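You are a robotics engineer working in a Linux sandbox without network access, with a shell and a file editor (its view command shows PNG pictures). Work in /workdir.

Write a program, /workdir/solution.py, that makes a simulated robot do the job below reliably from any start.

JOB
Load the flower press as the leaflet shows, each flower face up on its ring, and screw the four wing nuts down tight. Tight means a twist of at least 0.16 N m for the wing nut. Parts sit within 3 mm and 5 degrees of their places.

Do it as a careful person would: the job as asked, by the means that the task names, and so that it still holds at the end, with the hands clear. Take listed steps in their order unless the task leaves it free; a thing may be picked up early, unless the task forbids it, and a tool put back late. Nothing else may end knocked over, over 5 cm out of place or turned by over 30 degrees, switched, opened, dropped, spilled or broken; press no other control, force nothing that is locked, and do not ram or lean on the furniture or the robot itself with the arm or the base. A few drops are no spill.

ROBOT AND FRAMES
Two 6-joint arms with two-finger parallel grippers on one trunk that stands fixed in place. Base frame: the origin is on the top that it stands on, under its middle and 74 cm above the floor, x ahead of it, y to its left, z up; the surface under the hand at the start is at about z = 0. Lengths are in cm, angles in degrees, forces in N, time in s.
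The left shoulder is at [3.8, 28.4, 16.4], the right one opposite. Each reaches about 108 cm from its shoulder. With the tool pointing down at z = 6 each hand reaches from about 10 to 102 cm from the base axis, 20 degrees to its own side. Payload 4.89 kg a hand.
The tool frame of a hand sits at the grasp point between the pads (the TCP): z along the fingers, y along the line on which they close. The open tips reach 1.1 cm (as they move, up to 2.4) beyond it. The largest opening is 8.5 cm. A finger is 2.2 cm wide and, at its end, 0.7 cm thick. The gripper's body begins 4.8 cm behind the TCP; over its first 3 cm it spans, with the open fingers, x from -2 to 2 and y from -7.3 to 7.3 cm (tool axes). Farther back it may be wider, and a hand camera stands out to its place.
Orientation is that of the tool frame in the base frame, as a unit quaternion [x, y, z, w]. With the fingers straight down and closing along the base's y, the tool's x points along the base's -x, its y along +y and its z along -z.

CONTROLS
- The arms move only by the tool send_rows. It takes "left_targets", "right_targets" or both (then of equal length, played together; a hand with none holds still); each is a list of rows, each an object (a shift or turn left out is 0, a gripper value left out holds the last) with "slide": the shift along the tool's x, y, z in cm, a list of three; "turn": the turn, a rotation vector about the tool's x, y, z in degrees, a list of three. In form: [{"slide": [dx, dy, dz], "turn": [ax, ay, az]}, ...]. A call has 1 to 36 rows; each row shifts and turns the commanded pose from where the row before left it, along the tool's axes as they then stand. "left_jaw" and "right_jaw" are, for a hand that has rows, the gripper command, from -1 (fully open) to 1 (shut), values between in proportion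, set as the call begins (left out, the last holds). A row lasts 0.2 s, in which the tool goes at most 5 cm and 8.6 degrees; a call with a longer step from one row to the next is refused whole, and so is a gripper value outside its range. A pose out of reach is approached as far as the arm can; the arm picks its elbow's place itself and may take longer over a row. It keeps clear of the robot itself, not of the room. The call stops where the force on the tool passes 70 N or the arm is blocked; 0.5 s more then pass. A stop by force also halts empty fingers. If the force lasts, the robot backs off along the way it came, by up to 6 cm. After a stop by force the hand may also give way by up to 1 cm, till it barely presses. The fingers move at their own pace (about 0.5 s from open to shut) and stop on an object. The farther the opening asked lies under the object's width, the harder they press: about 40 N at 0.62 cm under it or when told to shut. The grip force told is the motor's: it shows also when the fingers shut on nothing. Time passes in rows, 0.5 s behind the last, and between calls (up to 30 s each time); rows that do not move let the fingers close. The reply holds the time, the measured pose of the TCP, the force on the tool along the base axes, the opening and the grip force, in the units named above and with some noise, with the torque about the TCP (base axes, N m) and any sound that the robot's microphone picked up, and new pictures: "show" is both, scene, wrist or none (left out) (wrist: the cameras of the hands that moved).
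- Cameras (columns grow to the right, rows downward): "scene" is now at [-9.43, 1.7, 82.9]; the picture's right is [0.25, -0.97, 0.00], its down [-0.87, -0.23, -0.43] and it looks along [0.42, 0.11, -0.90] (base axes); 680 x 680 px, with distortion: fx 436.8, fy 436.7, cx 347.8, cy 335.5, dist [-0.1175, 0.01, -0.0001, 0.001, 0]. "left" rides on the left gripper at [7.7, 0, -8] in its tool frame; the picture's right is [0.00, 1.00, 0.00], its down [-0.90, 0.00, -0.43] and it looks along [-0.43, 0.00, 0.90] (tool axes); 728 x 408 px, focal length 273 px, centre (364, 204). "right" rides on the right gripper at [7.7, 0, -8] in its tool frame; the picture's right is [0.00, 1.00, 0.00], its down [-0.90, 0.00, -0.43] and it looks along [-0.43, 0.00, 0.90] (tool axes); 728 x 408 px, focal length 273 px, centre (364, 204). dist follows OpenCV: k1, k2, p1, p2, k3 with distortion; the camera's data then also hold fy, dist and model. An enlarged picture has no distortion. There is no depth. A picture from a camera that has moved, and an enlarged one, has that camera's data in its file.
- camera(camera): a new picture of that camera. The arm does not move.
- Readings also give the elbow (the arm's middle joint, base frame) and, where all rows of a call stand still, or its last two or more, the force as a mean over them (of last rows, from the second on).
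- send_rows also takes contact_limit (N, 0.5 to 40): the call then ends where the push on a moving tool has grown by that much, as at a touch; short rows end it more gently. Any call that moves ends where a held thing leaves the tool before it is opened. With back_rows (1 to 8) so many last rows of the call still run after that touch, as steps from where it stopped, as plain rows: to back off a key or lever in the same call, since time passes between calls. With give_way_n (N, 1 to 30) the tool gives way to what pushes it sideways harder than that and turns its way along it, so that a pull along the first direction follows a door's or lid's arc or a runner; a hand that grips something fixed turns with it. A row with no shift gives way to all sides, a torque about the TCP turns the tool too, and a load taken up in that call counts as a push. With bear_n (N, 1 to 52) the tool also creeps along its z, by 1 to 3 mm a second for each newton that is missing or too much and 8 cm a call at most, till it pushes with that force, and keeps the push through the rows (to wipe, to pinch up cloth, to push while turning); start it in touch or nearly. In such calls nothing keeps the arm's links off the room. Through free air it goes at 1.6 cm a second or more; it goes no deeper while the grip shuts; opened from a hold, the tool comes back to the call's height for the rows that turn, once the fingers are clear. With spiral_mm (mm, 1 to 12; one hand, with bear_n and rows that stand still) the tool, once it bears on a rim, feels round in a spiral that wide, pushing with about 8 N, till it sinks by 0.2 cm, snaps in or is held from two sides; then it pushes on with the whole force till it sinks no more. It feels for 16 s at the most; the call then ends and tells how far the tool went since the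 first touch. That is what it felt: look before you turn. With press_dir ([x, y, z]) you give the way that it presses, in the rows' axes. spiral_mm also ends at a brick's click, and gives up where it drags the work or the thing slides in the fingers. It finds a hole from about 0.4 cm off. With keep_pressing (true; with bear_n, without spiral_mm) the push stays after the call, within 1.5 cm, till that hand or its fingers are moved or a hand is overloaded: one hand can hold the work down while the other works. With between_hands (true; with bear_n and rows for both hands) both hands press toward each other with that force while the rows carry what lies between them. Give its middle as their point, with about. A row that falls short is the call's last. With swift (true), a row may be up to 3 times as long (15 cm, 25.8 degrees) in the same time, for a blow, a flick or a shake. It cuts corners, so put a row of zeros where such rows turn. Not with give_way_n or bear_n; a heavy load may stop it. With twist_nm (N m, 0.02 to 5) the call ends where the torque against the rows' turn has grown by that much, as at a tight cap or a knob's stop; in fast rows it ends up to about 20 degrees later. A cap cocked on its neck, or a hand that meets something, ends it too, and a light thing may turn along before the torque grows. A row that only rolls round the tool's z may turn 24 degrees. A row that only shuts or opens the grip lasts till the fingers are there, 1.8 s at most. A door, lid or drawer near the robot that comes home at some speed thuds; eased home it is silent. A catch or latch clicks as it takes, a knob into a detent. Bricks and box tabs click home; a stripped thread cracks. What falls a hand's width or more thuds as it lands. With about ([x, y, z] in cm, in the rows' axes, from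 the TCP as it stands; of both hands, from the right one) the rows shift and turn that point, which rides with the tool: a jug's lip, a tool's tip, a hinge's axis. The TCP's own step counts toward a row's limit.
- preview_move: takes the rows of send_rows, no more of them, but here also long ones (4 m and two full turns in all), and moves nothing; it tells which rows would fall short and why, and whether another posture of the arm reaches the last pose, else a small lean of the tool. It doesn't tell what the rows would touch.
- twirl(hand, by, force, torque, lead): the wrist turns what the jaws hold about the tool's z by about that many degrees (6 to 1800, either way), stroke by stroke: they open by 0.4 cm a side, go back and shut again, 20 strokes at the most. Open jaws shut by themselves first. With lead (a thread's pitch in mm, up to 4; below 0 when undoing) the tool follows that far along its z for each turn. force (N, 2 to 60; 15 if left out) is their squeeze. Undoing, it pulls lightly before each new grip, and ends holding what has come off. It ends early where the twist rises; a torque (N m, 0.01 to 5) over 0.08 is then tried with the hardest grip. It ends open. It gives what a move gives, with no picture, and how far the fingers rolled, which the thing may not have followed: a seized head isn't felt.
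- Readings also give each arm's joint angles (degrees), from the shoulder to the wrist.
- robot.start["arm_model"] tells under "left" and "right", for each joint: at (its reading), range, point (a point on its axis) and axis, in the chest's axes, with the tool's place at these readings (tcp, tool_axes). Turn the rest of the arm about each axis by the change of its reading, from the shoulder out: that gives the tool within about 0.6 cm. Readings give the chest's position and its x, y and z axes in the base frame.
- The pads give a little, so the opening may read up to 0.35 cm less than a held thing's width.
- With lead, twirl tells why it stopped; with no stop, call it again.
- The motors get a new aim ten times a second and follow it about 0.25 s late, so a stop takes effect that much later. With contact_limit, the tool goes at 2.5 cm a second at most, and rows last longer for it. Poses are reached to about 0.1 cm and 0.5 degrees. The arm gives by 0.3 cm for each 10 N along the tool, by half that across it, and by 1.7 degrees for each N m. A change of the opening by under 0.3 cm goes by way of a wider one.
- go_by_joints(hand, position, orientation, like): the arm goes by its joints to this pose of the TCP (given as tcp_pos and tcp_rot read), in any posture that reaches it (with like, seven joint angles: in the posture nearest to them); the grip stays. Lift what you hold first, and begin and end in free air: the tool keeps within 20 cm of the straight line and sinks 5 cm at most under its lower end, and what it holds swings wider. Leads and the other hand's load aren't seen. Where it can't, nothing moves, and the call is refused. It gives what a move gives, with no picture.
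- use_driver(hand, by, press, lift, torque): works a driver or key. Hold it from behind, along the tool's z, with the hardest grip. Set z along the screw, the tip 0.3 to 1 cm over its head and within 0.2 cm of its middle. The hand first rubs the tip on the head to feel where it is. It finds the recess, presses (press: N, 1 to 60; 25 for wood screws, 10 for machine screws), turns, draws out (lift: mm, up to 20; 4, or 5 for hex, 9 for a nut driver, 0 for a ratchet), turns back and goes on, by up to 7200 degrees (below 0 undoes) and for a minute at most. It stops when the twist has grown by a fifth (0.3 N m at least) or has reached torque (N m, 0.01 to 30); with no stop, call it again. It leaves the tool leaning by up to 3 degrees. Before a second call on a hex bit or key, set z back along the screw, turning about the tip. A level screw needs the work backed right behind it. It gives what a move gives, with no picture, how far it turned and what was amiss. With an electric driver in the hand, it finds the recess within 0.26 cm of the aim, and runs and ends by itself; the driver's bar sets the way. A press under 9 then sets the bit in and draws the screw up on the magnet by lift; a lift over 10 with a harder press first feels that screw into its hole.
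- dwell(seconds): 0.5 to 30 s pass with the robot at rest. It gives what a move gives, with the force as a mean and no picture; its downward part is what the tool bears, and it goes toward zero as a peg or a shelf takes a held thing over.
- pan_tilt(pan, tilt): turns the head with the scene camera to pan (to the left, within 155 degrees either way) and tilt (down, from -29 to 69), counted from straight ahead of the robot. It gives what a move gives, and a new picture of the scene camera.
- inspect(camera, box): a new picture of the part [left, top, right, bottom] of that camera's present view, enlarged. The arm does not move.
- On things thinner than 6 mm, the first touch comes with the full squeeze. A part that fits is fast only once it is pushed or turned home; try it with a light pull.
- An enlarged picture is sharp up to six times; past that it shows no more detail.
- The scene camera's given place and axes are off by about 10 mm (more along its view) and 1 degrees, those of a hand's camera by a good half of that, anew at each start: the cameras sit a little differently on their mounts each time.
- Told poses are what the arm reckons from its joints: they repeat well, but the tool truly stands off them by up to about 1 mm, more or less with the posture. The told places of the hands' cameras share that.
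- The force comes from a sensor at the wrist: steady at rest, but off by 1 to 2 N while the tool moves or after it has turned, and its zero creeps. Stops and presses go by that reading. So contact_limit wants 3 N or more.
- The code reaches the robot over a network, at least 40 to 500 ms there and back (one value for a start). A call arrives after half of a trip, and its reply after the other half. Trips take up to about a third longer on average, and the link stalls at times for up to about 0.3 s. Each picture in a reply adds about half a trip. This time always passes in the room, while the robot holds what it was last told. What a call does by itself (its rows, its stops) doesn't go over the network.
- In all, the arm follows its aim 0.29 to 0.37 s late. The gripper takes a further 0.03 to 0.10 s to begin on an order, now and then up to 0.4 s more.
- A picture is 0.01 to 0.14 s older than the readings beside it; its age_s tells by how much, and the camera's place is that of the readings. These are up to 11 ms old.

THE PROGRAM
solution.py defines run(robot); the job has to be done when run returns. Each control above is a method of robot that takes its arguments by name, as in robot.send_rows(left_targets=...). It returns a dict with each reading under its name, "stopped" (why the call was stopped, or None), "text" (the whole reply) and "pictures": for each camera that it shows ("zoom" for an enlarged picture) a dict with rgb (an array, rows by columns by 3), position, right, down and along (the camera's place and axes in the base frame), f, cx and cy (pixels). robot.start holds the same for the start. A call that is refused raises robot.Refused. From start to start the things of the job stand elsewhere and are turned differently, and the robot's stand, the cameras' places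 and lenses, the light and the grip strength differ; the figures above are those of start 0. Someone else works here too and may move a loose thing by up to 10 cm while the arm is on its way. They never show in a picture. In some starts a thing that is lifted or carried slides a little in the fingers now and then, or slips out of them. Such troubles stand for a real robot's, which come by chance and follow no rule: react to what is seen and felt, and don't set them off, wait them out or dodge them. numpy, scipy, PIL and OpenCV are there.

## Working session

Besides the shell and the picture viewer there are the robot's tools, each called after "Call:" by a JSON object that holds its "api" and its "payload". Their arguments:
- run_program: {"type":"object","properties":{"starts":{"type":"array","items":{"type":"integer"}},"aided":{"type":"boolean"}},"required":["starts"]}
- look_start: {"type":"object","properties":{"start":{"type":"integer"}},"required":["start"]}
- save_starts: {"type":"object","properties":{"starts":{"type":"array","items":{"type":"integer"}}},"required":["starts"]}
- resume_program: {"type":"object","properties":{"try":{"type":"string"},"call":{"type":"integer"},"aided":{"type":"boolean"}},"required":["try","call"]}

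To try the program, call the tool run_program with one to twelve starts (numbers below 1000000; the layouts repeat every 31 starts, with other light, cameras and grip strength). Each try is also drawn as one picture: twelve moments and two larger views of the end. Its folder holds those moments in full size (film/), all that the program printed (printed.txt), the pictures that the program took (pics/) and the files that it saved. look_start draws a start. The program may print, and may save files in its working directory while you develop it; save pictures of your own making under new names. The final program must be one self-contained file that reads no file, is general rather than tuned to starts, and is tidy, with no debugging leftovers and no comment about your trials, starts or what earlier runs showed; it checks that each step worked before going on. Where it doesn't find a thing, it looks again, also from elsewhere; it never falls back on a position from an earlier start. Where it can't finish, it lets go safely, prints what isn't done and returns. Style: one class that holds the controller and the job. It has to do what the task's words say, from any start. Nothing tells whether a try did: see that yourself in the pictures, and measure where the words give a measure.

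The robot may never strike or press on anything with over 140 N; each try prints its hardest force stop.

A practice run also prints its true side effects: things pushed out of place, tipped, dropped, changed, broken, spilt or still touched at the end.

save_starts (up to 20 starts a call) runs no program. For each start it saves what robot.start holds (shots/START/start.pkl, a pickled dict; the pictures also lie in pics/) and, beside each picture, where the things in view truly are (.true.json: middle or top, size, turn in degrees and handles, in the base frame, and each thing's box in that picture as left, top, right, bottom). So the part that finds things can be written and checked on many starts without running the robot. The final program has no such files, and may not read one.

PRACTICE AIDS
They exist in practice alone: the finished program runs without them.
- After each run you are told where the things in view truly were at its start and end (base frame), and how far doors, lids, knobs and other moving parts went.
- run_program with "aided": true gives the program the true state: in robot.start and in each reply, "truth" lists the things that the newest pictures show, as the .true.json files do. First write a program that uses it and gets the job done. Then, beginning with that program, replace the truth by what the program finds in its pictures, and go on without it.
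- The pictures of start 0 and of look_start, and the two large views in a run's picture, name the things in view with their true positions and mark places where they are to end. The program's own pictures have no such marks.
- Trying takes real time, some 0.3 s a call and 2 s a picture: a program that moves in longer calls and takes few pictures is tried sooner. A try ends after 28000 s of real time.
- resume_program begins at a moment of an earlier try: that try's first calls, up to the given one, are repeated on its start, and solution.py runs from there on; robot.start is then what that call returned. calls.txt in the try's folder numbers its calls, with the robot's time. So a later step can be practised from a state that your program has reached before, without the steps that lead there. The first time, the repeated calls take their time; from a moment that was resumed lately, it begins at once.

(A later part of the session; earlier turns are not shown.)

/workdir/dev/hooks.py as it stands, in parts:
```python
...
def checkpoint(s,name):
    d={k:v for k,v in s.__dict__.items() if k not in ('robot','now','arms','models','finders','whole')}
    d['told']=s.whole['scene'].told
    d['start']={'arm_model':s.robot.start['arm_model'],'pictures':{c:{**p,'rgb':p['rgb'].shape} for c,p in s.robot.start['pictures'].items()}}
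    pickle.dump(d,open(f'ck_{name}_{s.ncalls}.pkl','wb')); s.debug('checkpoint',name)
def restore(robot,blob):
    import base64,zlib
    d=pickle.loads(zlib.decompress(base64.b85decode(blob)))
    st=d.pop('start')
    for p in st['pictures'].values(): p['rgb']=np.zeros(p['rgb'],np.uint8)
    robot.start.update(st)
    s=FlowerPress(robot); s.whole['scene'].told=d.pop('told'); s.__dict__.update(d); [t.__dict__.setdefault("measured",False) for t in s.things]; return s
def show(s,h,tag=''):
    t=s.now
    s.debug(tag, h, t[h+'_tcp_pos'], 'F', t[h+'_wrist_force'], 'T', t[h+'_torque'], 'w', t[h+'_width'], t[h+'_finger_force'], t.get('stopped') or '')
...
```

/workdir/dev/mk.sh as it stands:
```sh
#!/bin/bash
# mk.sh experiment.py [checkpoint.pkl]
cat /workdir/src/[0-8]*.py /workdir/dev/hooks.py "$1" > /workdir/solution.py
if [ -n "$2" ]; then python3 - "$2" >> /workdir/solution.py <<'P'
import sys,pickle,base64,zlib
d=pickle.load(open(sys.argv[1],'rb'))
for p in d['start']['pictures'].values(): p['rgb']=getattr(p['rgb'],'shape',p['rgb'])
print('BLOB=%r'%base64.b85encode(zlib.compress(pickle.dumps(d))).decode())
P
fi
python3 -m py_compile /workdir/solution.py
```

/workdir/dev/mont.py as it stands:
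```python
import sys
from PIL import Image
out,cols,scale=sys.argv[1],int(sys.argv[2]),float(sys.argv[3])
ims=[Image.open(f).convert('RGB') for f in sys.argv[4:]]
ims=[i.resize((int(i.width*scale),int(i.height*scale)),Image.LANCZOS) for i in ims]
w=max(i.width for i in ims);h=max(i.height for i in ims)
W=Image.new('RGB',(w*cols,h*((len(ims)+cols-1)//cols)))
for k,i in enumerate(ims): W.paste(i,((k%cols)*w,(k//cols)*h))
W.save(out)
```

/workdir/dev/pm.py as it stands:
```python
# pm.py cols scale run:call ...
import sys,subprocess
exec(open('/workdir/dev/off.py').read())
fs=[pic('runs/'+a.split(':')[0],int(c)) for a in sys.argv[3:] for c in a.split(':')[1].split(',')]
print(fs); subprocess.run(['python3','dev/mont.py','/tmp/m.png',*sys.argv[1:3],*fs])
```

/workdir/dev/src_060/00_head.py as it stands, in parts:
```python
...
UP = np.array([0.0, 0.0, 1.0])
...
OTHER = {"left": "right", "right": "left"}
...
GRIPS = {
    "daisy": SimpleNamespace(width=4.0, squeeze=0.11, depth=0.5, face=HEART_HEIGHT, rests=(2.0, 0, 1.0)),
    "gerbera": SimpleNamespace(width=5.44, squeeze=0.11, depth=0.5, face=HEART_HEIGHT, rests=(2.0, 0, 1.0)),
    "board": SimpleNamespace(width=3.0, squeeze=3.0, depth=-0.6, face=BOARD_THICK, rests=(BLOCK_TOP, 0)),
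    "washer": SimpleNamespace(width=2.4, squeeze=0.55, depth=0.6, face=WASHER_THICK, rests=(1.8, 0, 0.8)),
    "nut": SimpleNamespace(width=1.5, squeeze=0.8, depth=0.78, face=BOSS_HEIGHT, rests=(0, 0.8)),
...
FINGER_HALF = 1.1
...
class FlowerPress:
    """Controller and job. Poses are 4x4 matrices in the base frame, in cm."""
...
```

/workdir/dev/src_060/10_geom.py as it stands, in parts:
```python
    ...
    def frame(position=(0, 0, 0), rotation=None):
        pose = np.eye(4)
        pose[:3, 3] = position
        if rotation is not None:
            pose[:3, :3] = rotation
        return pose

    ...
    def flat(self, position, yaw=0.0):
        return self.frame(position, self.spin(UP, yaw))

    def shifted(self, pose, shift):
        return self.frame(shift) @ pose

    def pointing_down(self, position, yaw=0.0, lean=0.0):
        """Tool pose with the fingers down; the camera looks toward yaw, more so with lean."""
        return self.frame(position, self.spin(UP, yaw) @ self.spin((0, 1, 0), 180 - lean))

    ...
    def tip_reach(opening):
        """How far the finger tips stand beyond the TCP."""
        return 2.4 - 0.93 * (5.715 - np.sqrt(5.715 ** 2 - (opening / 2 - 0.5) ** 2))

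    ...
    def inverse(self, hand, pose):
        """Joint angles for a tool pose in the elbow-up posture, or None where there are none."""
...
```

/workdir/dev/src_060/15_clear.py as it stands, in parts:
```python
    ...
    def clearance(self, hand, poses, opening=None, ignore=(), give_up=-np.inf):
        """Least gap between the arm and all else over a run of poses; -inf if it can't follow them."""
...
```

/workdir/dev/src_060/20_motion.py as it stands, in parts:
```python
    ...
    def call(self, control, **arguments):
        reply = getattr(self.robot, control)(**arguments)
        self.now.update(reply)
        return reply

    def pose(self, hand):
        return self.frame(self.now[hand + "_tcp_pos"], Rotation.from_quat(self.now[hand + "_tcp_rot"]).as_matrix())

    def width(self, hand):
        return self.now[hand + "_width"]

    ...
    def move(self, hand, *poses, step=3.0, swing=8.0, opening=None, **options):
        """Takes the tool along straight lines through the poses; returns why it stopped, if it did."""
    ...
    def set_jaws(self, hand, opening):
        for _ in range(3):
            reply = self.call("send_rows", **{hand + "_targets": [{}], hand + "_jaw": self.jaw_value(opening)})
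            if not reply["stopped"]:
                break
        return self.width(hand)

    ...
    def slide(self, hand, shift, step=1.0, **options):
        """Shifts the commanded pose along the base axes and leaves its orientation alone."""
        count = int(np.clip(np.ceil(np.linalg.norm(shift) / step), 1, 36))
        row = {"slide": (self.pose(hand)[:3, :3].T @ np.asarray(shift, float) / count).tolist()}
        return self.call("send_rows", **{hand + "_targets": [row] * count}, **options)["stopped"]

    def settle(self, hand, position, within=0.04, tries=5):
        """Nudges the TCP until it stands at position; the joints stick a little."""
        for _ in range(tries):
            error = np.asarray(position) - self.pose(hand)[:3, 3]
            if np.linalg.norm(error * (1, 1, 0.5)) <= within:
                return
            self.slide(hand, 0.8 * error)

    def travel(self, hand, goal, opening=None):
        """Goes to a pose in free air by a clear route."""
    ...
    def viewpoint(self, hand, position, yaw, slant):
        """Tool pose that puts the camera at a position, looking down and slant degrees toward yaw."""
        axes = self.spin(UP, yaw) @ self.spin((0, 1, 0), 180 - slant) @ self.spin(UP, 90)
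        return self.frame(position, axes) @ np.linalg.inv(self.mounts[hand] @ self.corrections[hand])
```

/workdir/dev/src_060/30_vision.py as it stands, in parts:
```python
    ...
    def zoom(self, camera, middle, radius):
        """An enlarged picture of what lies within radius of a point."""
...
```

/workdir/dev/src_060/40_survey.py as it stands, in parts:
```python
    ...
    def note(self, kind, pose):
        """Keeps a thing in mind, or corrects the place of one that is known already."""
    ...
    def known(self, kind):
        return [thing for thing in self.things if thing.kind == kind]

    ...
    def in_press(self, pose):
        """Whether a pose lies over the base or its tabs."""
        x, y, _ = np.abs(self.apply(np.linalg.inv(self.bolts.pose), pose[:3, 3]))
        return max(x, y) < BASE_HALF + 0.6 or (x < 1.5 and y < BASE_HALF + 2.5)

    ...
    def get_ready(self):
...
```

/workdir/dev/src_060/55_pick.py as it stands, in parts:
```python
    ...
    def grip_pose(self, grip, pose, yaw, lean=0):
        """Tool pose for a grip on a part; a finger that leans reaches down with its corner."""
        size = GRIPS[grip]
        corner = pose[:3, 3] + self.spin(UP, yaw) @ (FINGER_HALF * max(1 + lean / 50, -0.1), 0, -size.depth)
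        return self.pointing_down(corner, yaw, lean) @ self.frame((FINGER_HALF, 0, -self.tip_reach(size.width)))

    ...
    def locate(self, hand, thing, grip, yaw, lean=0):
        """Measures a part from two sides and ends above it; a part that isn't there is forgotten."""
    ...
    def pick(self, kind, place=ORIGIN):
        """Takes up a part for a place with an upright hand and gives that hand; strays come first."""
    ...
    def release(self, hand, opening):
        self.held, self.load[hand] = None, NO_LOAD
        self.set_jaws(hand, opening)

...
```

```bash
cd /workdir; cat > dev/e70.py <<'P'

def side_shot(s,other,point,az,tag):
    """other hand looks at point from low aside"""
    try:
        v=s.zoom(other,point,2.2); 
    except Exception as e: print(e)
def run(robot):
    s=FlowerPress(robot); s.get_ready(); checkpoint(s,'a')
    hand=s.pick('washer'); other=OTHER[hand]
    spot=np.array([31.,9.,1.8+0.2]); spot[:2]=s.bolts.pose[:2,3]
    g=s.grip_pose('washer',s.flat(spot),90)
    s.travel(hand,s.shifted(g,9*UP)); s.move(hand,s.shifted(g,1*UP),step=1.5); s.move(hand,g,step=0.15,contact_limit=4); show(s,hand,'down')
    s.release(hand,3.2); s.slide(hand,4*UP)
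    s.note('washer',s.flat(spot))
    cam=spot+np.array([-3,14,6.]); d=spot-cam
    goal=s.viewpoint(other,cam,np.degrees(np.arctan2(d[1],d[0])),20)
    for c,sl in (((0,17,11),15),((0,19,12),25),((0,19,14),15)):
        goal=s.viewpoint(other,spot+c,-90,sl)
        print(c,s.inverse(other,goal) is not None and s.clearance(other,[goal]),goal[:3,3])
    checkpoint(s,'b')
    for press,opening in ((1,0),(4,0),(10,0),(20,0)):
        w=[t for t in s.known('washer') if s.in_press(t.pose)][0]
        s.locate(hand,w,'washer',90)
        g=s.grip_pose('washer',w.pose,90)
        s.set_jaws(hand,3.1); s.move(hand,s.shifted(g,0.9*UP),step=0.6); s.settle(hand,g[:3,3]+0.9*UP)
        s.call('send_rows',**{hand+'_targets':[{}]*8},bear_n=press); show(s,hand,f'bear {press}')
        s.zoom(hand,w.pose[:3,3],2.4)
        for o in (2.3,1.85,1.4,0.9):
            s.set_jaws(hand,o); show(s,hand,f'closed {o}')
            s.zoom(hand,w.pose[:3,3],2.4)
            if s.now[hand+'_finger_force']>10: break
        s.slide(hand,1*UP,step=0.3); show(s,hand,'lifted'); s.zoom(hand,w.pose[:3,3],2.4)
        s.slide(hand,-0.9*UP,step=0.3,contact_limit=4); s.set_jaws(hand,3.2); s.slide(hand,4*UP)
P
dev/mk.sh dev/e70.py
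```

```text
(no output)
```

Call:
{"api": "run_program", "payload": {"starts": [10]}}

```text
start 10: the program ran to its end; ended at 281 s after 221 calls; force stops 0; side effects: none; picture: runs/061_start10/film.png
truly, at the start (base frame, cm): blotter pad middle [23.9, 25.0, 2.9], turned -91.0 degrees; blotter pad middle [28.3, 43.6, 2.9], turned -105.0 degrees; blotter pad middle [49.8, 28.7, 2.9], turned -89.0 degrees; daisy head middle [42.4, 12.0, 2.3], turned -88.0 degrees; daisy head middle [42.6, 4.9, 2.3], turned -88.0 degrees; daisy head middle [42.8, -2.3, 2.3], turned -88.0 degrees; daisy head middle [43.0, -9.5, 2.3], turned -88.0 degrees; gerbera head middle [43.3, -17.5, 2.3], turned -88.0 degrees; press top board middle [21.7, -19.2, 4.6], turned -88.0 degrees; washer middle [25.0, -32.2, 1.9], turned -90.0 degrees; washer middle [30.0, -32.2, 1.9], turned -90.0 degrees; washer middle [35.0, -32.2, 1.9], turned -90.0 degrees; washer middle [40.0, -32.2, 1.9], turned -90.0 degrees; wing nut middle [35.7, -16.0, 1.0], turned 98.0 degrees; wing nut middle [20.8, -5.9, 1.0], turned 68.0 degrees; wing nut middle [47.1, -42.0, 1.0], turned 31.0 degrees
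truly, at the end (base frame, cm): blotter pad middle [23.9, 25.0, 2.9], turned -91.0 degrees; blotter pad middle [28.3, 43.6, 2.9], turned -105.0 degrees; blotter pad middle [49.8, 28.7, 2.9], turned -89.0 degrees; daisy head middle [42.4, 12.0, 2.3], turned -88.0 degrees; daisy head middle [42.6, 4.9, 2.3], turned -88.0 degrees; daisy head middle [42.8, -2.3, 2.3], turned -88.0 degrees; gerbera head middle [43.3, -17.5, 2.3], turned -88.0 degrees; press top board middle [21.7, -19.2, 4.6], turned -88.0 degrees; washer middle [25.0, -32.2, 1.9], turned -90.0 degrees; washer middle [30.0, -32.2, 1.9], turned -90.0 degrees; washer middle [31.0, 3.4, 1.9], turned -19.0 degrees; washer middle [40.0, -32.2, 1.9], turned -90.0 degrees; wing nut middle [35.7, -16.0, 1.0], turned 98.0 degrees; wing nut middle [20.8, -5.9, 1.0], turned 68.0 degrees; wing nut middle [47.1, -42.0, 1.0], turned 31.0 degrees; wing nut middle [17.0, -32.7, 1.0], turned -179.0 degrees
(0, 17, 11) -3.522460788769303 [30.55 13.73  3.97]
(0, 19, 12) 1.8268211283181692 [30.55 14.26  6.16]
(0, 19, 14) -1.3011218339943298 [30.55 15.73  6.97]
```

```bash
cd /workdir; grep -vE 'preview|sight' runs/061_start10/log.txt | awk '/checkpoint a/{f=1} f' | cut -c1-170
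```

```text
[140s #100] checkpoint a
[140s #101] pick washer right [ 35.14 -32.47   2.  ] washer -0.238 0 1.5 0
[148s #107] locate washer [ 35.05 -32.18   1.91] miss 0.023
[157s #112] gripped right [35.01, -32.14, 3.74] F [0.5, 0.1, 0.2] T [-0.01, 0.06, 0.0] w 2.41 14.6 
[158s #114] in hand washer 0.917 [0.03 0.06 0.   0.   0.   0.  ]
[158s #114] held at [-0.06 -0.02  1.84] -0.026
[167s #118] down right [30.53, 2.79, 4.31] F [-0.7, 0.0, 0.5] T [0.03, -0.08, 0.01] w 2.41 14.5 stopped in row 6 (right hand): the force on the tool changed by as much as
[170s #120] checkpoint b
[174s #126] locate washer [30.46  2.8   1.98] miss 0.042
[180s #129] bear 1 right [30.5, 2.78, 4.41] F [-0.4, 0.1, 0.2] T [-0.01, -0.06, -0.01] w 3.08 0.1 
[182s #131] closed 2.3 right [30.5, 2.78, 4.42] F [-0.4, 0.2, 0.3] T [-0.02, -0.07, -0.01] w 2.27 0.0 
[184s #133] closed 1.85 right [30.47, 2.83, 4.48] F [-0.2, 0.2, 0.8] T [0.01, -0.1, -0.01] w 1.93 0.3 
[187s #135] closed 1.4 right [30.47, 2.84, 4.49] F [-0.8, -0.4, 2.8] T [0.01, -0.06, 0.0] w 1.4 0.1 
[189s #137] closed 0.9 right [30.47, 2.84, 4.49] F [-0.9, -0.5, 3.5] T [0.03, -0.07, 0.0] w 0.87 0.1 
[191s #139] lifted right [30.45, 2.81, 5.42] F [-0.1, 0.6, 0.0] T [-0.07, -0.02, -0.01] w 0.92 0.0 
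[200s #149] locate washer [30.4   2.82  1.98] miss 0.012
[211s #156] bear 4 right [30.42, 2.83, 4.23] F [-0.3, -0.3, 3.5] T [0.02, -0.01, 0.01] w 3.11 0.1 
[213s #158] closed 2.3 right [30.39, 2.84, 4.31] F [-1.8, -0.6, 4.7] T [0.03, -0.09, 0.03] w 2.13 0.7 
[218s #162] closed 1.85 right [30.33, 2.78, 4.52] F [0.1, 0.3, 0.1] T [-0.04, 0.01, -0.01] w 1.88 0.0 
[219s #164] closed 1.4 right [30.33, 2.78, 4.53] F [0.0, 0.0, 0.4] T [-0.01, -0.01, -0.01] w 1.4 0.0 
[221s #166] closed 0.9 right [30.33, 2.78, 4.53] F [-0.3, -0.1, 0.2] T [0.01, -0.05, 0.0] w 1.01 0.1 
[223s #168] lifted right [30.35, 2.76, 5.53] F [0.0, -0.4, -0.1] T [0.06, 0.0, -0.01] w 1.01 0.1 
[232s #178] locate washer [30.57  3.26  1.95] miss 0.007
[239s #182] bear 10 right [30.59, 3.25, 4.24] F [-0.6, -1.5, 9.1] T [-0.07, 0.18, 0.02] w 3.11 1.0 
[242s #184] closed 2.3 right [30.62, 3.27, 4.31] F [-2.1, -2.4, 12.1] T [-0.03, 0.04, 0.01] w 2.24 3.9 
[244s #186] closed 1.85 right [30.58, 3.32, 4.46] F [-2.2, -3.2, 15.9] T [-0.02, -0.03, -0.04] w 1.96 5.0 
[247s #189] closed 1.4 right [30.5, 3.31, 4.52] F [0.5, 0.0, 0.1] T [-0.02, 0.09, 0.02] w 1.4 0.1 
[248s #191] closed 0.9 right [30.5, 3.31, 4.53] F [0.7, 0.2, -0.2] T [-0.06, 0.1, 0.02] w 1.01 0.0 
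[250s #193] lifted right [30.52, 3.31, 5.46] F [0.1, 0.1, -0.4] T [0.0, 0.01, 0.0] w 1.01 0.1 
[260s #203] locate washer [30.77  3.32  1.97] miss 0.0
[266s #206] bear 20 right [30.83, 3.31, 4.22] F [-0.4, -4.6, 21.2] T [-0.04, 0.19, 0.03] w 3.19 2.3 
[268s #208] closed 2.3 right [30.88, 3.35, 4.28] F [-0.4, -4.3, 21.7] T [-0.11, 0.17, 0.01] w 2.44 5.5 
[270s #210] closed 1.85 right [30.82, 3.36, 4.4] F [-2.5, -1.2, 22.4] T [-0.13, -0.21, 0.01] w 2.04 7.9 
[273s #213] closed 1.4 right [30.83, 3.39, 4.53] F [0.0, -0.3, 0.5] T [0.04, -0.01, 0.02] w 1.43 0.1 
[274s #215] closed 0.9 right [30.83, 3.4, 4.53] F [0.3, -0.9, 0.7] T [0.12, 0.06, 0.03] w 0.87 0.1 
[276s #217] lifted right [30.83, 3.36, 5.45] F [0.0, -0.2, 0.3] T [0.03, 0.02, 0.01] w 0.87 0.0 
```

```bash
cd /workdir; cat > dev/e71.py <<'P'

def run(robot):
    s=restore(robot,BLOB); hand='right'
    def watch(w):
        s.zoom(hand,w.pose[:3,3],2.4)
    for lean,press,opening in ((0,3,0),(0,25,0),(-30,3,1.85),(-45,3,1.85),(-62,3,1.85),(30,3,1.85),(-45,12,0)):
      try:
        w=[t for t in s.known('washer') if s.in_press(t.pose)][0]
        s.debug('=====',lean,press,opening)
        s.locate(hand,w,'washer',90,0)
        GRIPS['washer'].depth=0.2
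        g=s.grip_pose('washer',w.pose,90,lean)
        if lean:
            g=s.pointing_down(w.pose[:3,3]+(0,0,-0.2),90,lean)@s.frame((-np.sign(lean)*FINGER_HALF,0,-s.tip_reach(2.4)))
        s.set_jaws(hand,3.0); s.move(hand,s.shifted(g,4*UP),contact_limit=6); s.move(hand,s.shifted(g,0.9*UP),step=0.6,contact_limit=5); s.settle(hand,g[:3,3]+0.9*UP)
        s.call('send_rows',**{hand+'_targets':[{}]*8},bear_n=press,press_dir=(s.pose(hand)[:3,:3].T@-UP).tolist()); show(s,hand,f'bear {press}')
        s.debug('below goal',g[2,3]-s.pose(hand)[2,3])
        s.set_jaws(hand,opening); show(s,hand,f'closed {opening}')
        watch(w)
        s.slide(hand,1*UP,step=0.3); show(s,hand,'lifted'); watch(w)
        s.slide(hand,-0.9*UP,step=0.3,contact_limit=4); s.set_jaws(hand,3.2); s.slide(hand,4*UP)
      except Exception as e: s.debug('ERR',e); break
P
dev/mk.sh dev/e71.py runs/061_start10/ck_b_120.pkl
```

```text
(no output)
```

Call:
{"api": "resume_program", "payload": {"try": "061_start10", "call": 120}}

```text
start 10: the program ran to its end; ended at 349 s after 144 calls; force stops 1, the hardest at 72 N; side effects: none; picture: runs/062_start10/film.png
truly, at the start (base frame, cm): blotter pad middle [23.9, 25.0, 2.9], turned -91.0 degrees; blotter pad middle [28.3, 43.6, 2.9], turned -105.0 degrees; blotter pad middle [49.8, 28.7, 2.9], turned -89.0 degrees; daisy head middle [42.4, 12.0, 2.3], turned -88.0 degrees; daisy head middle [42.6, 4.9, 2.3], turned -88.0 degrees; daisy head middle [42.8, -2.3, 2.3], turned -88.0 degrees; daisy head middle [43.0, -9.5, 2.3], turned -88.0 degrees; gerbera head middle [43.3, -17.5, 2.3], turned -88.0 degrees; press top board middle [21.7, -19.2, 4.6], turned -88.0 degrees; washer middle [25.0, -32.2, 1.9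], turned -90.0 degrees; washer middle [30.0, -32.2, 1.9], turned -90.0 degrees; washer middle [35.0, -32.2, 1.9], turned -90.0 degrees; washer middle [40.0, -32.2, 1.9], turned -90.0 degrees; wing nut middle [35.7, -16.0, 1.0], turned 98.0 degrees; wing nut middle [20.8, -5.9, 1.0], turned 68.0 degrees; wing nut middle [47.1, -42.0, 1.0], turned 31.0 degrees
truly, at the end (base frame, cm): blotter pad middle [23.9, 25.0, 2.9], turned -91.0 degrees; blotter pad middle [28.3, 43.6, 2.9], turned -105.0 degrees; blotter pad middle [49.8, 28.7, 2.9], turned -89.0 degrees; daisy head middle [42.4, 12.0, 2.3], turned -88.0 degrees; daisy head middle [42.6, 4.9, 2.3], turned -88.0 degrees; daisy head middle [42.8, -2.3, 2.3], turned -88.0 degrees; daisy head middle [43.0, -9.5, 2.3], turned -88.0 degrees; gerbera head middle [43.3, -17.5, 2.3], turned -88.0 degrees; press top board middle [21.7, -19.2, 4.6], turned -88.0 degrees; washer middle [30.7, 2.5, 1.9], turned -11.0 degrees; washer middle [40.0, -32.2, 1.9], turned -90.0 degrees; wing nut middle [35.7, -16.0, 1.0], turned 98.0 degrees; wing nut middle [20.8, -5.9, 1.0], turned 68.0 degrees; peg board middle [42.8, -2.7, 1.0], turned -88.0 degrees; leaflet middle [61.5, -3.9, 13.3], turned -88.0 degrees; parts board middle [32.5, -35.0, 0.9], turned -90.0 degrees
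```

```bash
cd /workdir; grep -vE 'preview|sight' runs/062_start10/log.txt | cut -c1-200
```

```text
[170s #120] ===== 0 3 0
[174s #126] locate washer [30.49  2.8   2.01] miss 0.033
[182s #131] bear 3 right [30.5, 2.74, 4.31] F [0.0, 0.2, 0.5] T [-0.02, -0.01, 0.0] w 3.0 0.0 
[182s #131] below goal -0.14
[184s #132] closed 0 right [30.49, 2.77, 4.46] F [-1.2, -0.1, 6.0] T [-0.1, 0.05, 0.0] w 0.0 15.2 
[186s #134] lifted right [30.49, 2.77, 4.81] F [-0.6, 0.2, 0.3] T [-0.04, -0.1, 0.0] w 0.0 20.1 stopped in row 4 (right hand): the held thing left the tool; the commanded pose is now the measured one
[191s #138] ===== 0 25 0
[195s #144] locate washer [31.38  2.83  1.92] miss 0.02
[208s #153] bear 25 right [31.48, 2.8, 4.22] F [-1.6, -5.4, 26.2] T [-0.15, 0.2, -0.01] w 3.16 3.2 
[208s #153] below goal -0.145
[214s #154] closed 0 right [31.6, 2.97, 4.46] F [-0.3, -1.9, 28.7] T [-0.09, -0.02, -0.01] w 0.0 5.8 
[216s #156] lifted right [31.43, 2.83, 4.48] F [0.3, 0.0, 4.8] T [0.01, -0.05, -0.01] w 0.0 5.3 
[220s #160] ===== -30 3 1.85
[225s #166] locate washer [31.45  2.77  1.94] miss 0.004
[238s #175] bear 3 right [31.45, 2.93, 4.56] F [-0.2, -0.3, 0.4] T [0.08, -0.03, 0.02] w 3.0 0.1 
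[238s #175] below goal -0.222
[240s #176] closed 1.85 right [31.48, 3.01, 4.71] F [1.6, -0.2, 3.4] T [0.03, 0.01, -0.03] w 1.71 0.2 
[242s #178] lifted right [31.51, 2.99, 5.54] F [-0.4, 0.1, -1.1] T [-0.08, -0.05, 0.01] w 1.85 0.2 
[247s #182] ===== -45 3 1.85
[252s #188] locate washer [31.36  2.75  1.95] miss 0.007
[265s #197] bear 3 right [31.36, 3.72, 4.47] F [0.2, 0.1, 0.0] T [-0.01, 0.01, 0.0] w 3.05 0.1 
[265s #197] below goal -0.276
[267s #198] closed 1.85 right [31.37, 3.76, 4.55] F [0.4, 0.8, 2.4] T [-0.03, 0.01, -0.01] w 1.85 0.0 
[269s #200] lifted right [31.36, 3.69, 5.44] F [-0.4, -0.4, 0.1] T [0.05, -0.03, 0.03] w 1.85 0.1 
[274s #204] ===== -62 3 1.85
[279s #210] locate washer [31.33  2.71  1.9 ] miss 0.028
[293s #219] bear 3 right [31.29, 4.24, 5.18] F [-2.6, -2.1, 4.1] T [0.17, -0.35, 0.05] w 3.25 0.1 
[293s #219] below goal -1.403
[294s #220] closed 1.85 right [31.32, 4.29, 5.18] F [-1.2, -0.3, 4.8] T [0.19, -0.32, 0.08] w 1.88 0.8 
[296s #222] lifted right [31.35, 4.18, 6.09] F [-0.9, 0.4, -0.5] T [-0.1, -0.07, 0.09] w 1.85 0.0 
[301s #226] ===== 30 3 1.85
[307s #232] locate washer [31.34  2.69  1.93] miss 0.011
[316s #237] bear 3 right [31.38, 2.5, 4.54] F [0.2, 0.6, 0.6] T [-0.11, 0.03, 0.03] w 2.97 0.1 
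[316s #237] below goal -0.212
[318s #238] closed 1.85 right [31.37, 2.51, 4.71] F [0.2, -0.2, 3.0] T [0.0, -0.03, -0.02] w 1.93 0.2 
[320s #240] lifted right [31.35, 2.49, 5.5] F [0.4, 0.2, 0.0] T [-0.02, 0.04, 0.0] w 1.88 0.1 
[325s #244] ===== -45 12 0
[329s #250] locate washer [31.04  2.71  1.92] miss 0.005
[341s #257] bear 12 right [31.04, 3.59, 4.33] F [0.8, -2.9, 13.0] T [-0.11, -0.14, 0.05] w 3.0 0.1 
[341s #257] below goal -0.159
[342s #258] closed 0 right [31.06, 3.66, 4.36] F [-1.5, 0.0, 13.1] T [-0.08, -0.05, 0.05] w 2.32 25.2 
[344s #260] lifted right [31.02, 3.58, 4.65] F [-0.4, -0.3, -0.6] T [-0.03, -0.04, 0.05] w 0.0 19.6 stopped in row 4 (right hand): the held thing left the tool; the commanded pose is now the measured 
```

```bash
cd /workdir; python3 - <<'P'
import glob,re
for f in sorted(glob.glob('runs/05[0-8]*/log.txt')+glob.glob('runs/060*/log.txt')):
    out=[];n={}
    prev=''
    for l in open(f):
        m=re.search(r'#(\d+)\] in hand (\w+) ([\d.]+) \[([^\]]*)\]',l)
        if m:
            v=[float(x) for x in m[4].split()]
            n[m[2]]=n.get(m[2],0)+1
            if (abs(v[0])>0.2 or abs(v[1])>0.2 or abs(v[2])>0.25 or float(m[3])<0.45) and 'threaded' not in prev and 'SETBACK' not in prev: out.append(f"#{m[1]} {m[2]} {float(m[3]):.2f} {v[:3]} {v[3:] if m[2]=='board' else ''} after[{prev.split('] ')[1].split()[0]}]")
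        m=re.search(r'#(\d+)\] grip change \[([^\]]*)\]',l)
        if m:
            v=[float(x) for x in m[2].split()]
            if max(map(abs,v[:2]))>0.6 or abs(v[5])>3: out.append(f"#{m[1]} pad {v}")
        if 'slipped' in l and 'SETBACK' in l: out.append(l.strip())
        if 'held at' not in l and 'preview' not in l: prev=l
    if out: print(f.split('/')[1],sum(n.values()),*out,sep='\n    ')
P
```

```text
052_start12
    31
    #336 board 0.66 [0.04, -0.05, -0.32] [-0.4, -0.65, -1.74] after[in]
052_start15
    46
    #348 board 0.51 [0.07, 0.14, 0.41] [1.94, -2.43, -1.42] after[board]
    #353 board 0.49 [0.15, 0.2, 0.36] [2.93, -1.72, 0.02] after[board]
    #361 board 0.42 [0.08, 0.22, 0.44] [4.68, 1.89, 0.37] after[board]
    #369 board 0.43 [-0.02, 0.07, -0.1] [4.98, 0.23, 2.02] after[board]
    #377 board 0.41 [-0.09, -0.01, -0.21] [3.62, 1.04, 0.96] after[board]
    #410 board 0.51 [0.05, 0.1, 0.36] [1.77, -1.02, -1.55] after[in]
    #414 board 0.45 [0.14, 0.3, 0.41] [3.05, -1.89, -0.38] after[board]
    #422 board 0.47 [0.15, 0.27, 0.51] [4.26, -0.78, 0.48] after[board]
    #430 board 0.41 [-0.02, 0.04, -0.09] [2.88, -1.01, -0.13] after[board]
    #438 board 0.42 [0.07, 0.05, -0.17] [3.28, -0.32, -0.11] after[board]
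    #446 board 0.44 [-0.07, -0.08, -0.19] [2.48, -0.26, -0.13] after[board]
052_start9
    28
    #315 pad [0.64, 0.02, -0.0, -0.0, -0.0, -0.47]
057_start100
    32
    #312 gerbera 0.31 [0.03, -0.17, 0.0]  after[gripped]
057_start33
    28
    #112 pad [0.62, 0.09, 0.0, 0.0, 0.0, 0.63]
057_start37
    34
    #398 pad [-0.66, 1.05, 0.0, 0.0, -0.0, 11.62]
    #425 board 0.64 [0.0, -0.02, -0.4] [0.08, -0.43, -2.08] after[in]
057_start42
    35
    #524 nut 0.60 [0.25, 0.03, 0.0]  after[tip]
    #597 nut 0.61 [-0.3, -0.12, 0.0]  after[tip]
058_start107
    28
    #254 pad [-0.05, 0.49, 0.0, 0.0, 0.0, 3.13]
058_start40
    32
    #347 pad [0.66, 0.02, 0.0, -0.0, -0.0, 0.21]
    #582 nut 0.36 [0.33, -0.06, 0.0]  after[gripped]
058_start44
    34
    #672 nut 0.44 [0.03, -0.01, 0.0]  after[in]
060_start104
    36
    #343 gerbera 0.00 [0.0, 0.0, 0.0]  after[in]
    [430s #343] SETBACK the gerbera has slipped out
    #541 washer 0.26 [-0.03, 0.03, -0.0]  after[gripped]
    [813s #689] SETBACK the nut has slipped out
060_start135
    36
    #457 washer 0.29 [0.03, -0.11, 0.0]  after[gripped]
060_start36
    41
    #464 washer 0.51 [0.23, 0.0, 0.0]  after[tip]
060_start42
    25
    #490 washer 0.15 [-0.03, 0.16, 0.0]  after[gripped]
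    [613s #548] SETBACK the washer has slipped out
060_start67
    32
    #313 pad [0.87, 0.09, 0.0, 0.0, 0.0, 0.5]
```

```bash
cd /workdir; python3 dev/pm.py 3 0.72 061_start10:183,185,187,207,209,211; cp /tmp/m.png /tmp/m1.png; ls runs/062_start10/pics | tail -3; python3 dev/mont.py /tmp/m.png 2 1.0 $(ls runs/062_start10/pics/*.png | tail -2)
```

```text
['runs/061_start10/pics/210_zoom.png', 'runs/061_start10/pics/213_zoom.png', 'runs/061_start10/pics/215_zoom.png', 'runs/061_start10/pics/236_zoom.png', 'runs/061_start10/pics/238_zoom.png', 'runs/061_start10/pics/241_zoom.png']
295_zoom.png
297_zoom.json
297_zoom.png
```

View /tmp/m1.png

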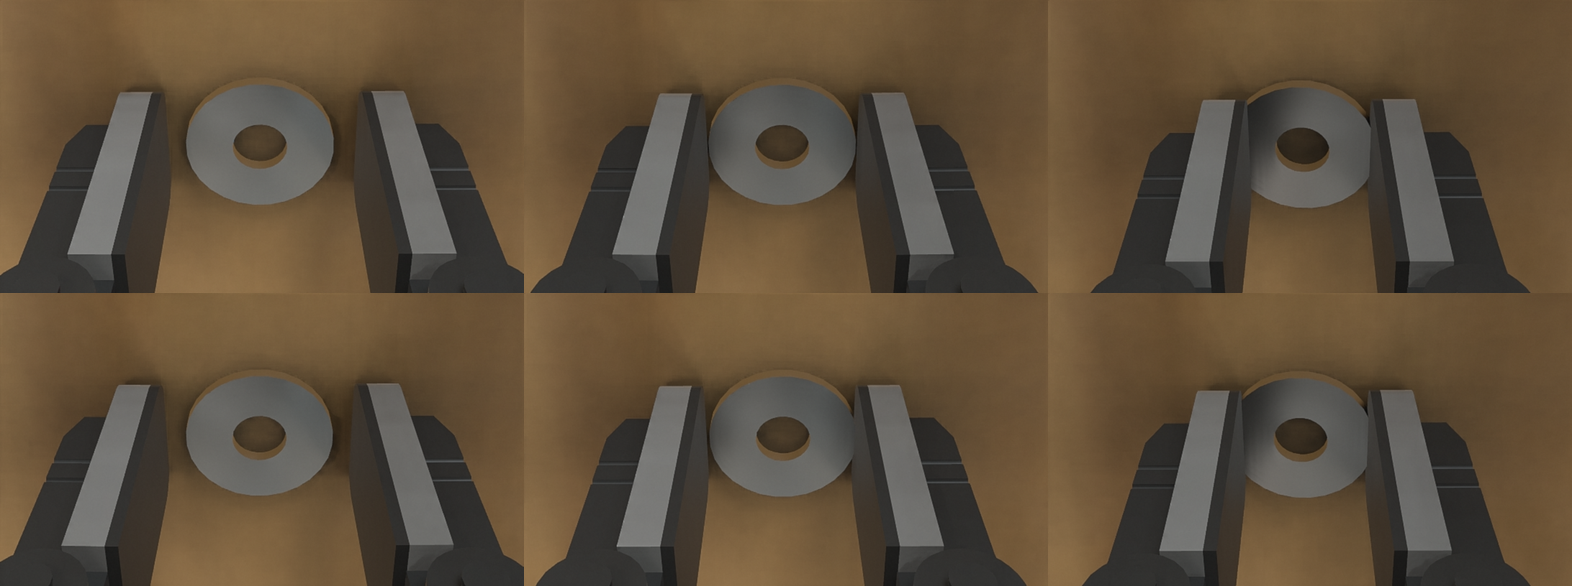

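View /tmp/m.png

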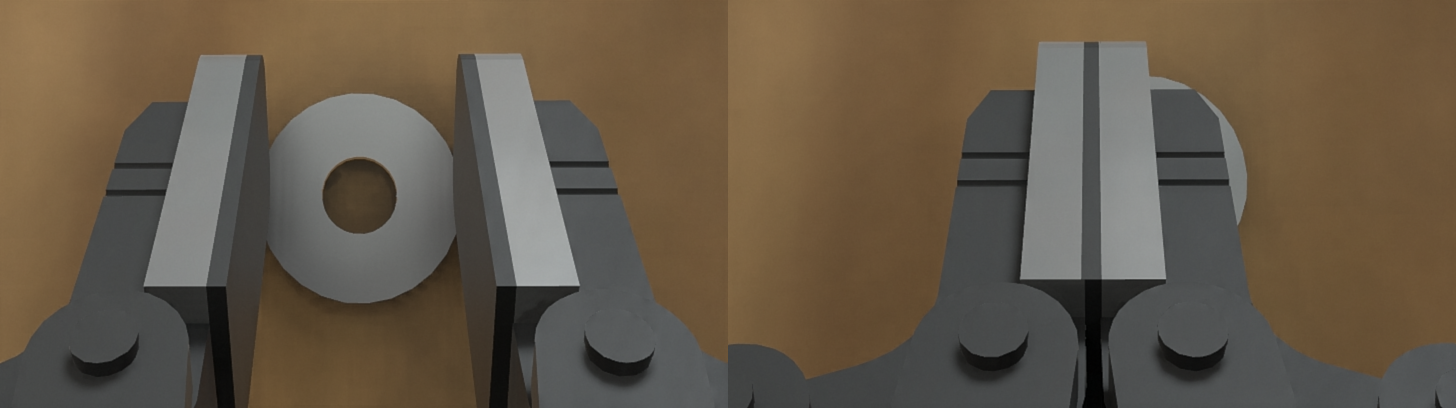

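```bash
cd /workdir; cat > dev/e72.py <<'P'

def run(robot):
    s=restore(robot,BLOB); hand=s.pick('washer')
    spot=np.array([*s.bolts.pose[:2,3]+(0,-5),2.0])
    g=s.grip_pose('washer',s.flat(spot),-90)
    s.travel(hand,s.shifted(g,9*UP)); s.move(hand,s.shifted(g,1*UP),step=1.5); s.move(hand,g,step=0.15,contact_limit=4); show(s,hand,'down')
    s.release(hand,3.2); s.slide(hand,4*UP)
    s.note('washer',s.flat(spot)); checkpoint(s,'b')
    for lean,press,opening,off in ((-45,3,2.15,0),(-45,8,2.15,0),(-60,3,2.15,0),(-60,8,2.15,0),(-70,3,2.15,0),(-70,8,2.15,0),(-60,5,2.15,0.25),(-60,5,2.15,-0.25)):
      try:
        w=[t for t in s.known('washer') if s.in_press(t.pose)][0]
        s.debug('=====',lean,press,opening,off)
        s.locate(hand,w,'washer',-90,0)
        g=s.pointing_down(w.pose[:3,3]+(0,-off,-0.2),-90,lean)@s.frame((FINGER_HALF,0,-s.tip_reach(2.4)))
        s.set_jaws(hand,2.75); s.move(hand,s.shifted(g,4*UP),contact_limit=6); s.move(hand,s.shifted(g,0.7*UP),step=0.6,contact_limit=5); s.settle(hand,g[:3,3]+0.7*UP)
        f0=s.call('dwell',seconds=0.5)[hand+'_wrist_force'][2]
        for _ in range(25):
            if s.now[hand+'_wrist_force'][2]-f0>press-1: break
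            s.slide(hand,-0.06*UP)
        show(s,hand,f'bear {press}')
        s.debug('below goal',g[:3,3]-s.pose(hand)[:3,3])
        s.set_jaws(hand,opening); show(s,hand,f'closed {opening}')
        s.zoom(hand,w.pose[:3,3],2.4)
        s.slide(hand,1*UP,step=0.15); show(s,hand,'lifted'); s.zoom(hand,w.pose[:3,3]+UP,2.4)
        if s.width(hand)>2.3:
            s.slide(hand,5*UP,step=2.5); s.slide(hand,-5*UP,step=2.5); show(s,hand,'shaken')
        s.slide(hand,-0.9*UP,step=0.3,contact_limit=4); s.set_jaws(hand,3.2); s.slide(hand,4*UP)
      except Exception as e: s.debug('ERR',e); break
P
dev/mk.sh dev/e72.py runs/061_start10/ck_a_100.pkl
```

```text
(no output)
```

Call:
{"api": "resume_program", "payload": {"try": "061_start10", "call": 100}}

```text
start 10: the program ran to its end; ended at 387 s after 205 calls; force stops 0; side effects: none; picture: runs/063_start10/film.png
truly, at the start (base frame, cm): blotter pad middle [23.9, 25.0, 2.9], turned -91.0 degrees; blotter pad middle [28.3, 43.6, 2.9], turned -105.0 degrees; blotter pad middle [49.8, 28.7, 2.9], turned -89.0 degrees; daisy head middle [42.4, 12.0, 2.3], turned -88.0 degrees; daisy head middle [42.6, 4.9, 2.3], turned -88.0 degrees; daisy head middle [42.8, -2.3, 2.3], turned -88.0 degrees; daisy head middle [43.0, -9.5, 2.3], turned -88.0 degrees; gerbera head middle [43.3, -17.5, 2.3], turned -88.0 degrees; press top board middle [21.7, -19.2, 4.6], turned -88.0 degrees; washer middle [25.0, -32.2, 1.9], turned -90.0 degrees; washer middle [30.0, -32.2, 1.9], turned -90.0 degrees; washer middle [35.0, -32.2, 1.9], turned -90.0 degrees; washer middle [40.0, -32.2, 1.9], turned -90.0 degrees; wing nut middle [35.7, -16.0, 1.0], turned 98.0 degrees; wing nut middle [20.8, -5.9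, 1.0], turned 68.0 degrees; wing nut middle [47.1, -42.0, 1.0], turned 31.0 degrees
truly, at the end (base frame, cm): blotter pad middle [23.9, 25.0, 2.9], turned -91.0 degrees; blotter pad middle [28.3, 43.6, 2.9], turned -105.0 degrees; blotter pad middle [49.8, 28.7, 2.9], turned -89.0 degrees; daisy head middle [42.4, 12.0, 2.3], turned -88.0 degrees; daisy head middle [42.6, 4.9, 2.3], turned -88.0 degrees; daisy head middle [42.8, -2.3, 2.3], turned -88.0 degrees; daisy head middle [43.0, -9.5, 2.3], turned -88.0 degrees; gerbera head middle [43.3, -17.5, 2.3], turned -88.0 degrees; press top board middle [21.4, -19.9, 4.6], turned -77.0 degrees; washer middle [25.0, -32.2, 1.9], turned -90.0 degrees; washer middle [30.0, -32.2, 1.9], turned -90.0 degrees; washer middle [30.4, 3.0, 1.9], turned 138.0 degrees; washer middle [40.0, -32.2, 1.9], turned -90.0 degrees; wing nut middle [35.7, -16.0, 1.0], turned 98.0 degrees; wing nut middle [20.8, -5.9, 1.0], turned 68.0 degrees; wing nut middle [47.1, -42.0, 1.0], turned 31.0 degrees
```

```bash
cd /workdir; grep -vE 'preview|sight' runs/063_start10/log.txt | cut -c1-150
```

```text
[141s #101] pick washer right [ 35.14 -32.47   2.  ] washer -0.238 0 1.5 0
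[147s #107] locate washer [ 35.05 -32.18   1.97] miss 0.011
[156s #112] gripped right [35.0, -32.16, 3.74] F [0.3, 0.1, 0.0] T [-0.02, 0.04, -0.02] w 2.41 14.9 
[158s #114] in hand washer 0.917 [-0.01  0.03  0.    0.    0.    0.  ]
[158s #114] held at [-0.02 -0.02  1.8 ] 0.023
[166s #118] down right [30.47, -2.18, 4.28] F [0.3, 0.1, 0.4] T [0.02, 0.04, 0.01] w 2.41 15.1 stopped in row 6 (right hand): the force on the tool ch
[169s #120] checkpoint b
[169s #120] ===== -45 3 2.15 0
[174s #126] locate washer [30.48 -2.25  1.95] miss 0.036
[196s #144] bear 3 right [30.46, -3.16, 4.3] F [0.1, 0.6, 4.3] T [-0.07, 0.01, 0.07] w 2.8 0.0 
[196s #144] below goal [ 0.02  0.02 -0.1 ]
[198s #145] closed 2.15 right [30.42, -3.24, 4.33] F [0.1, -2.8, 6.7] T [0.0, 0.05, 0.04] w 2.24 3.6 
[199s #147] lifted right [30.43, -3.19, 4.51] F [-0.2, 0.4, 0.6] T [-0.1, -0.02, -0.03] w 2.16 0.0 stopped in row 4 (right hand): the held thing left 
[204s #151] ===== -45 8 2.15 0
[209s #157] locate washer [30.41 -1.84  1.92] miss 0.009
[232s #175] bear 8 right [30.39, -2.76, 4.29] F [-0.7, 0.0, 9.8] T [0.14, 0.1, 0.06] w 2.8 0.0 
[232s #175] below goal [ 0.02  0.03 -0.13]
[234s #176] closed 2.15 right [30.51, -2.82, 4.35] F [1.1, -3.6, 10.6] T [0.03, -0.05, -0.05] w 2.07 19.8 
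[235s #178] lifted right [30.42, -2.82, 4.32] F [0.0, -1.8, 2.1] T [0.06, 0.02, 0.02] w 2.16 0.0 stopped in row 1 (right hand): the held thing left th
[240s #182] ===== -60 3 2.15 0
[245s #188] locate washer [30.47 -1.46  1.9 ] miss 0.045
[263s #202] bear 3 right [30.45, -2.97, 4.03] F [0.6, 0.2, 3.2] T [-0.34, 0.05, 0.07] w 2.77 0.1 
[263s #202] below goal [ 0.02  0.01 -0.2 ]
[264s #203] closed 2.15 right [30.44, -2.96, 4.09] F [0.2, 0.7, 2.8] T [-0.23, 0.04, -0.03] w 2.04 1.7 
[266s #205] lifted right [30.44, -2.99, 4.3] F [0.5, -0.1, -0.1] T [0.01, 0.03, 0.06] w 2.16 0.0 stopped in row 4 (right hand): the held thing left th
[271s #209] ===== -60 8 2.15 0
[276s #215] locate washer [30.42 -0.96  1.97] miss 0.005
[298s #232] bear 8 right [30.38, -2.45, 3.97] F [0.6, -0.9, 8.1] T [-0.1, -0.05, 0.06] w 2.77 0.0 
[298s #232] below goal [ 0.04  0.   -0.07]
[299s #233] closed 2.15 right [30.42, -2.47, 3.99] F [0.9, -2.3, 8.5] T [-0.08, -0.07, 0.01] w 2.32 3.7 
[302s #235] lifted right [30.4, -2.5, 4.74] F [-0.7, -0.2, -0.3] T [0.04, -0.05, -0.11] w 2.21 0.6 
[307s #239] ===== -70 3 2.15 0
[312s #245] locate washer [30.31 -0.65  1.87] miss 0.01
[328s #256] bear 3 right [30.31, -2.49, 4.18] F [-2.6, -14.3, 34.6] T [-3.65, 0.56, -0.06] w 2.77 0.1 
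[328s #256] below goal [-0.   -0.   -0.67]
[329s #257] closed 2.15 right [30.3, -2.54, 4.14] F [8.3, 9.2, 19.0] T [-1.74, 0.21, 0.7] w 2.16 0.0 
[332s #259] lifted right [30.49, -2.57, 4.77] F [-0.3, 0.8, 7.4] T [-0.71, 0.14, -0.08] w 2.16 0.1 
[336s #263] ===== -70 8 2.15 0
[342s #269] locate washer [30.32 -0.65  1.92] miss 0.013
[374s #295] bear 8 right [30.36, -2.65, 3.62] F [2.4, -12.5, 36.4] T [-0.08, 0.13, 0.18] w 2.8 0.9 
[374s #295] below goal [-0.04  0.15 -0.06]
[376s #296] closed 2.15 right [30.25, -2.7, 3.64] F [-6.9, -4.8, 28.9] T [0.48, 0.15, 0.13] w 2.24 7.9 
[378s #298] lifted right [30.4, -2.6, 3.72] F [-0.8, -0.9, -0.5] T [0.12, -0.04, -0.11] w 2.13 0.2 stopped in row 7 (right hand): the held thing left 
[383s #302] ===== -60 5 2.15 0.25
[386s #305] ERR a washer is not where it was
```

```bash
cd /workdir; python3 - <<'P'
t=open('dev/e72.py').read()
a=t.index("; hand=s.pick"); b=t.index("    for lean,")
t=t[:a]+"; hand='right'\n"+t[b:]
import re
t=re.sub(r"for lean,press,opening,off in .*","for lean,press,opening,off in ((-60,5,2.15,-0.3),(-60,5,2.15,-0.5),(-45,5,2.15,-0.2),(-45,5,2.15,-0.4),(-60,5,1.85,-0.4),(-45,5,1.85,-0.3),(-30,5,2.15,-0.15)):",t)
t=t.replace("0.7*UP","0.45*UP")
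open('dev/e73.py','w').write(t)
P
dev/mk.sh dev/e73.py runs/063_start10/ck_b_120.pkl; head -5 runs/063_start10/calls.txt; wc -l runs/063_start10/calls.txt
```

```text
1 1.3 s send_rows
2 2.5 s send_rows
3 2.8 s preview_move
4 6.7 s send_rows
5 7.0 s preview_move
305 runs/063_start10/calls.txt
```

Call:
{"api": "resume_program", "payload": {"try": "063_start10", "call": 120}}

```text
start 10: the program ran to its end; ended at 271 s after 84 calls; force stops 0; side effects: none; picture: runs/064_start10/film.png
truly, at the start (base frame, cm): blotter pad middle [23.9, 25.0, 2.9], turned -91.0 degrees; blotter pad middle [28.3, 43.6, 2.9], turned -105.0 degrees; blotter pad middle [49.8, 28.7, 2.9], turned -89.0 degrees; daisy head middle [42.4, 12.0, 2.3], turned -88.0 degrees; daisy head middle [42.6, 4.9, 2.3], turned -88.0 degrees; daisy head middle [42.8, -2.3, 2.3], turned -88.0 degrees; daisy head middle [43.0, -9.5, 2.3], turned -88.0 degrees; gerbera head middle [43.3, -17.5, 2.3], turned -88.0 degrees; press top board middle [21.7, -19.2, 4.6], turned -88.0 degrees; washer middle [25.0, -32.2, 1.9], turned -90.0 degrees; washer middle [30.0, -32.2, 1.9], turned -90.0 degrees; washer middle [35.0, -32.2, 1.9], turned -90.0 degrees; washer middle [40.0, -32.2, 1.9], turned -90.0 degrees; wing nut middle [35.7, -16.0, 1.0], turned 98.0 degrees; wing nut middle [20.8, -5.9, 1.0], turned 68.0 degrees; wing nut middle [47.1, -42.0, 1.0], turned 31.0 degrees
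truly, at the end (base frame, cm): blotter pad middle [23.9, 25.0, 2.9], turned -91.0 degrees; blotter pad middle [28.3, 43.6, 2.9], turned -105.0 degrees; blotter pad middle [49.8, 28.7, 2.9], turned -89.0 degrees; daisy head middle [42.4, 12.0, 2.3], turned -88.0 degrees; daisy head middle [42.6, 4.9, 2.3], turned -88.0 degrees; daisy head middle [42.8, -2.3, 2.3], turned -88.0 degrees; daisy head middle [43.0, -9.5, 2.3], turned -88.0 degrees; gerbera head middle [43.3, -17.5, 2.3], turned -88.0 degrees; press top board middle [21.7, -19.3, 4.6], turned -87.0 degrees; washer middle [25.0, -32.2, 1.9], turned -90.0 degrees; washer middle [30.0, -32.2, 1.9], turned -90.0 degrees; washer middle [31.1, -7.8, 0.3], turned -85.0 degrees; wing nut middle [35.7, -16.0, 1.0], turned 98.0 degrees; wing nut middle [20.8, -5.9, 1.0], turned 68.0 degrees; wing nut middle [17.0, -32.7, 1.0], turned -179.0 degrees; peg board middle [42.8, -2.7, 1.0], turned -88.0 degrees
```

```bash
cd /workdir; grep -vE 'preview|sight' runs/064_start10/log.txt | cut -c1-150
```

```text
[169s #120] ===== -60 5 2.15 -0.3
[174s #126] locate washer [30.45 -2.24  1.95] miss 0.027
[189s #137] bear 5 right [30.47, -3.43, 3.95] F [1.2, -0.6, 5.7] T [-0.29, 0.04, 0.13] w 2.8 0.0 
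[189s #137] below goal [-0.02 -0.01 -0.07]
[191s #138] closed 2.15 right [30.48, -3.4, 3.97] F [0.2, 0.4, 4.7] T [-0.25, 0.07, 0.04] w 2.16 0.8 
[193s #140] lifted right [30.47, -3.42, 4.15] F [0.5, -0.4, 0.4] T [-0.01, 0.05, 0.05] w 2.13 0.0 stopped in row 4 (right hand): the held thing left t
[198s #144] ===== -60 5 2.15 -0.5
[203s #150] locate washer [30.47 -2.55  1.88] miss 0.001
[225s #167] bear 5 right [30.51, -3.54, 3.97] F [0.1, -0.5, 5.5] T [-0.28, -0.01, -0.01] w 2.8 0.0 
[225s #167] below goal [-0.04 -0.01 -0.16]
[227s #168] closed 2.15 right [30.49, -3.52, 3.98] F [0.1, 0.9, 8.8] T [-0.25, 0.07, 0.08] w 2.13 3.0 
[229s #170] lifted right [30.44, -3.5, 4.81] F [0.7, -0.2, -0.1] T [0.02, 0.06, 0.07] w 2.16 0.0 
[234s #174] ===== -45 5 2.15 -0.2
[240s #180] locate washer [30.5  -2.72  1.95] miss 0.006
[257s #193] bear 5 right [30.49, -3.4, 4.28] F [0.2, 0.3, 4.2] T [-0.01, 0.01, 0.07] w 2.77 0.0 
[257s #193] below goal [ 0.01 -0.01 -0.08]
[260s #195] closed 2.15 right [30.51, -3.45, 4.32] F [-0.2, -0.2, 0.4] T [0.01, -0.02, 0.01] w 2.13 0.1 
[263s #197] lifted right [30.53, -3.45, 5.29] F [0.2, -0.4, -0.3] T [0.07, 0.03, 0.02] w 2.13 0.0 
[268s #201] ===== -45 5 2.15 -0.4
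[270s #204] ERR a washer is not where it was
```

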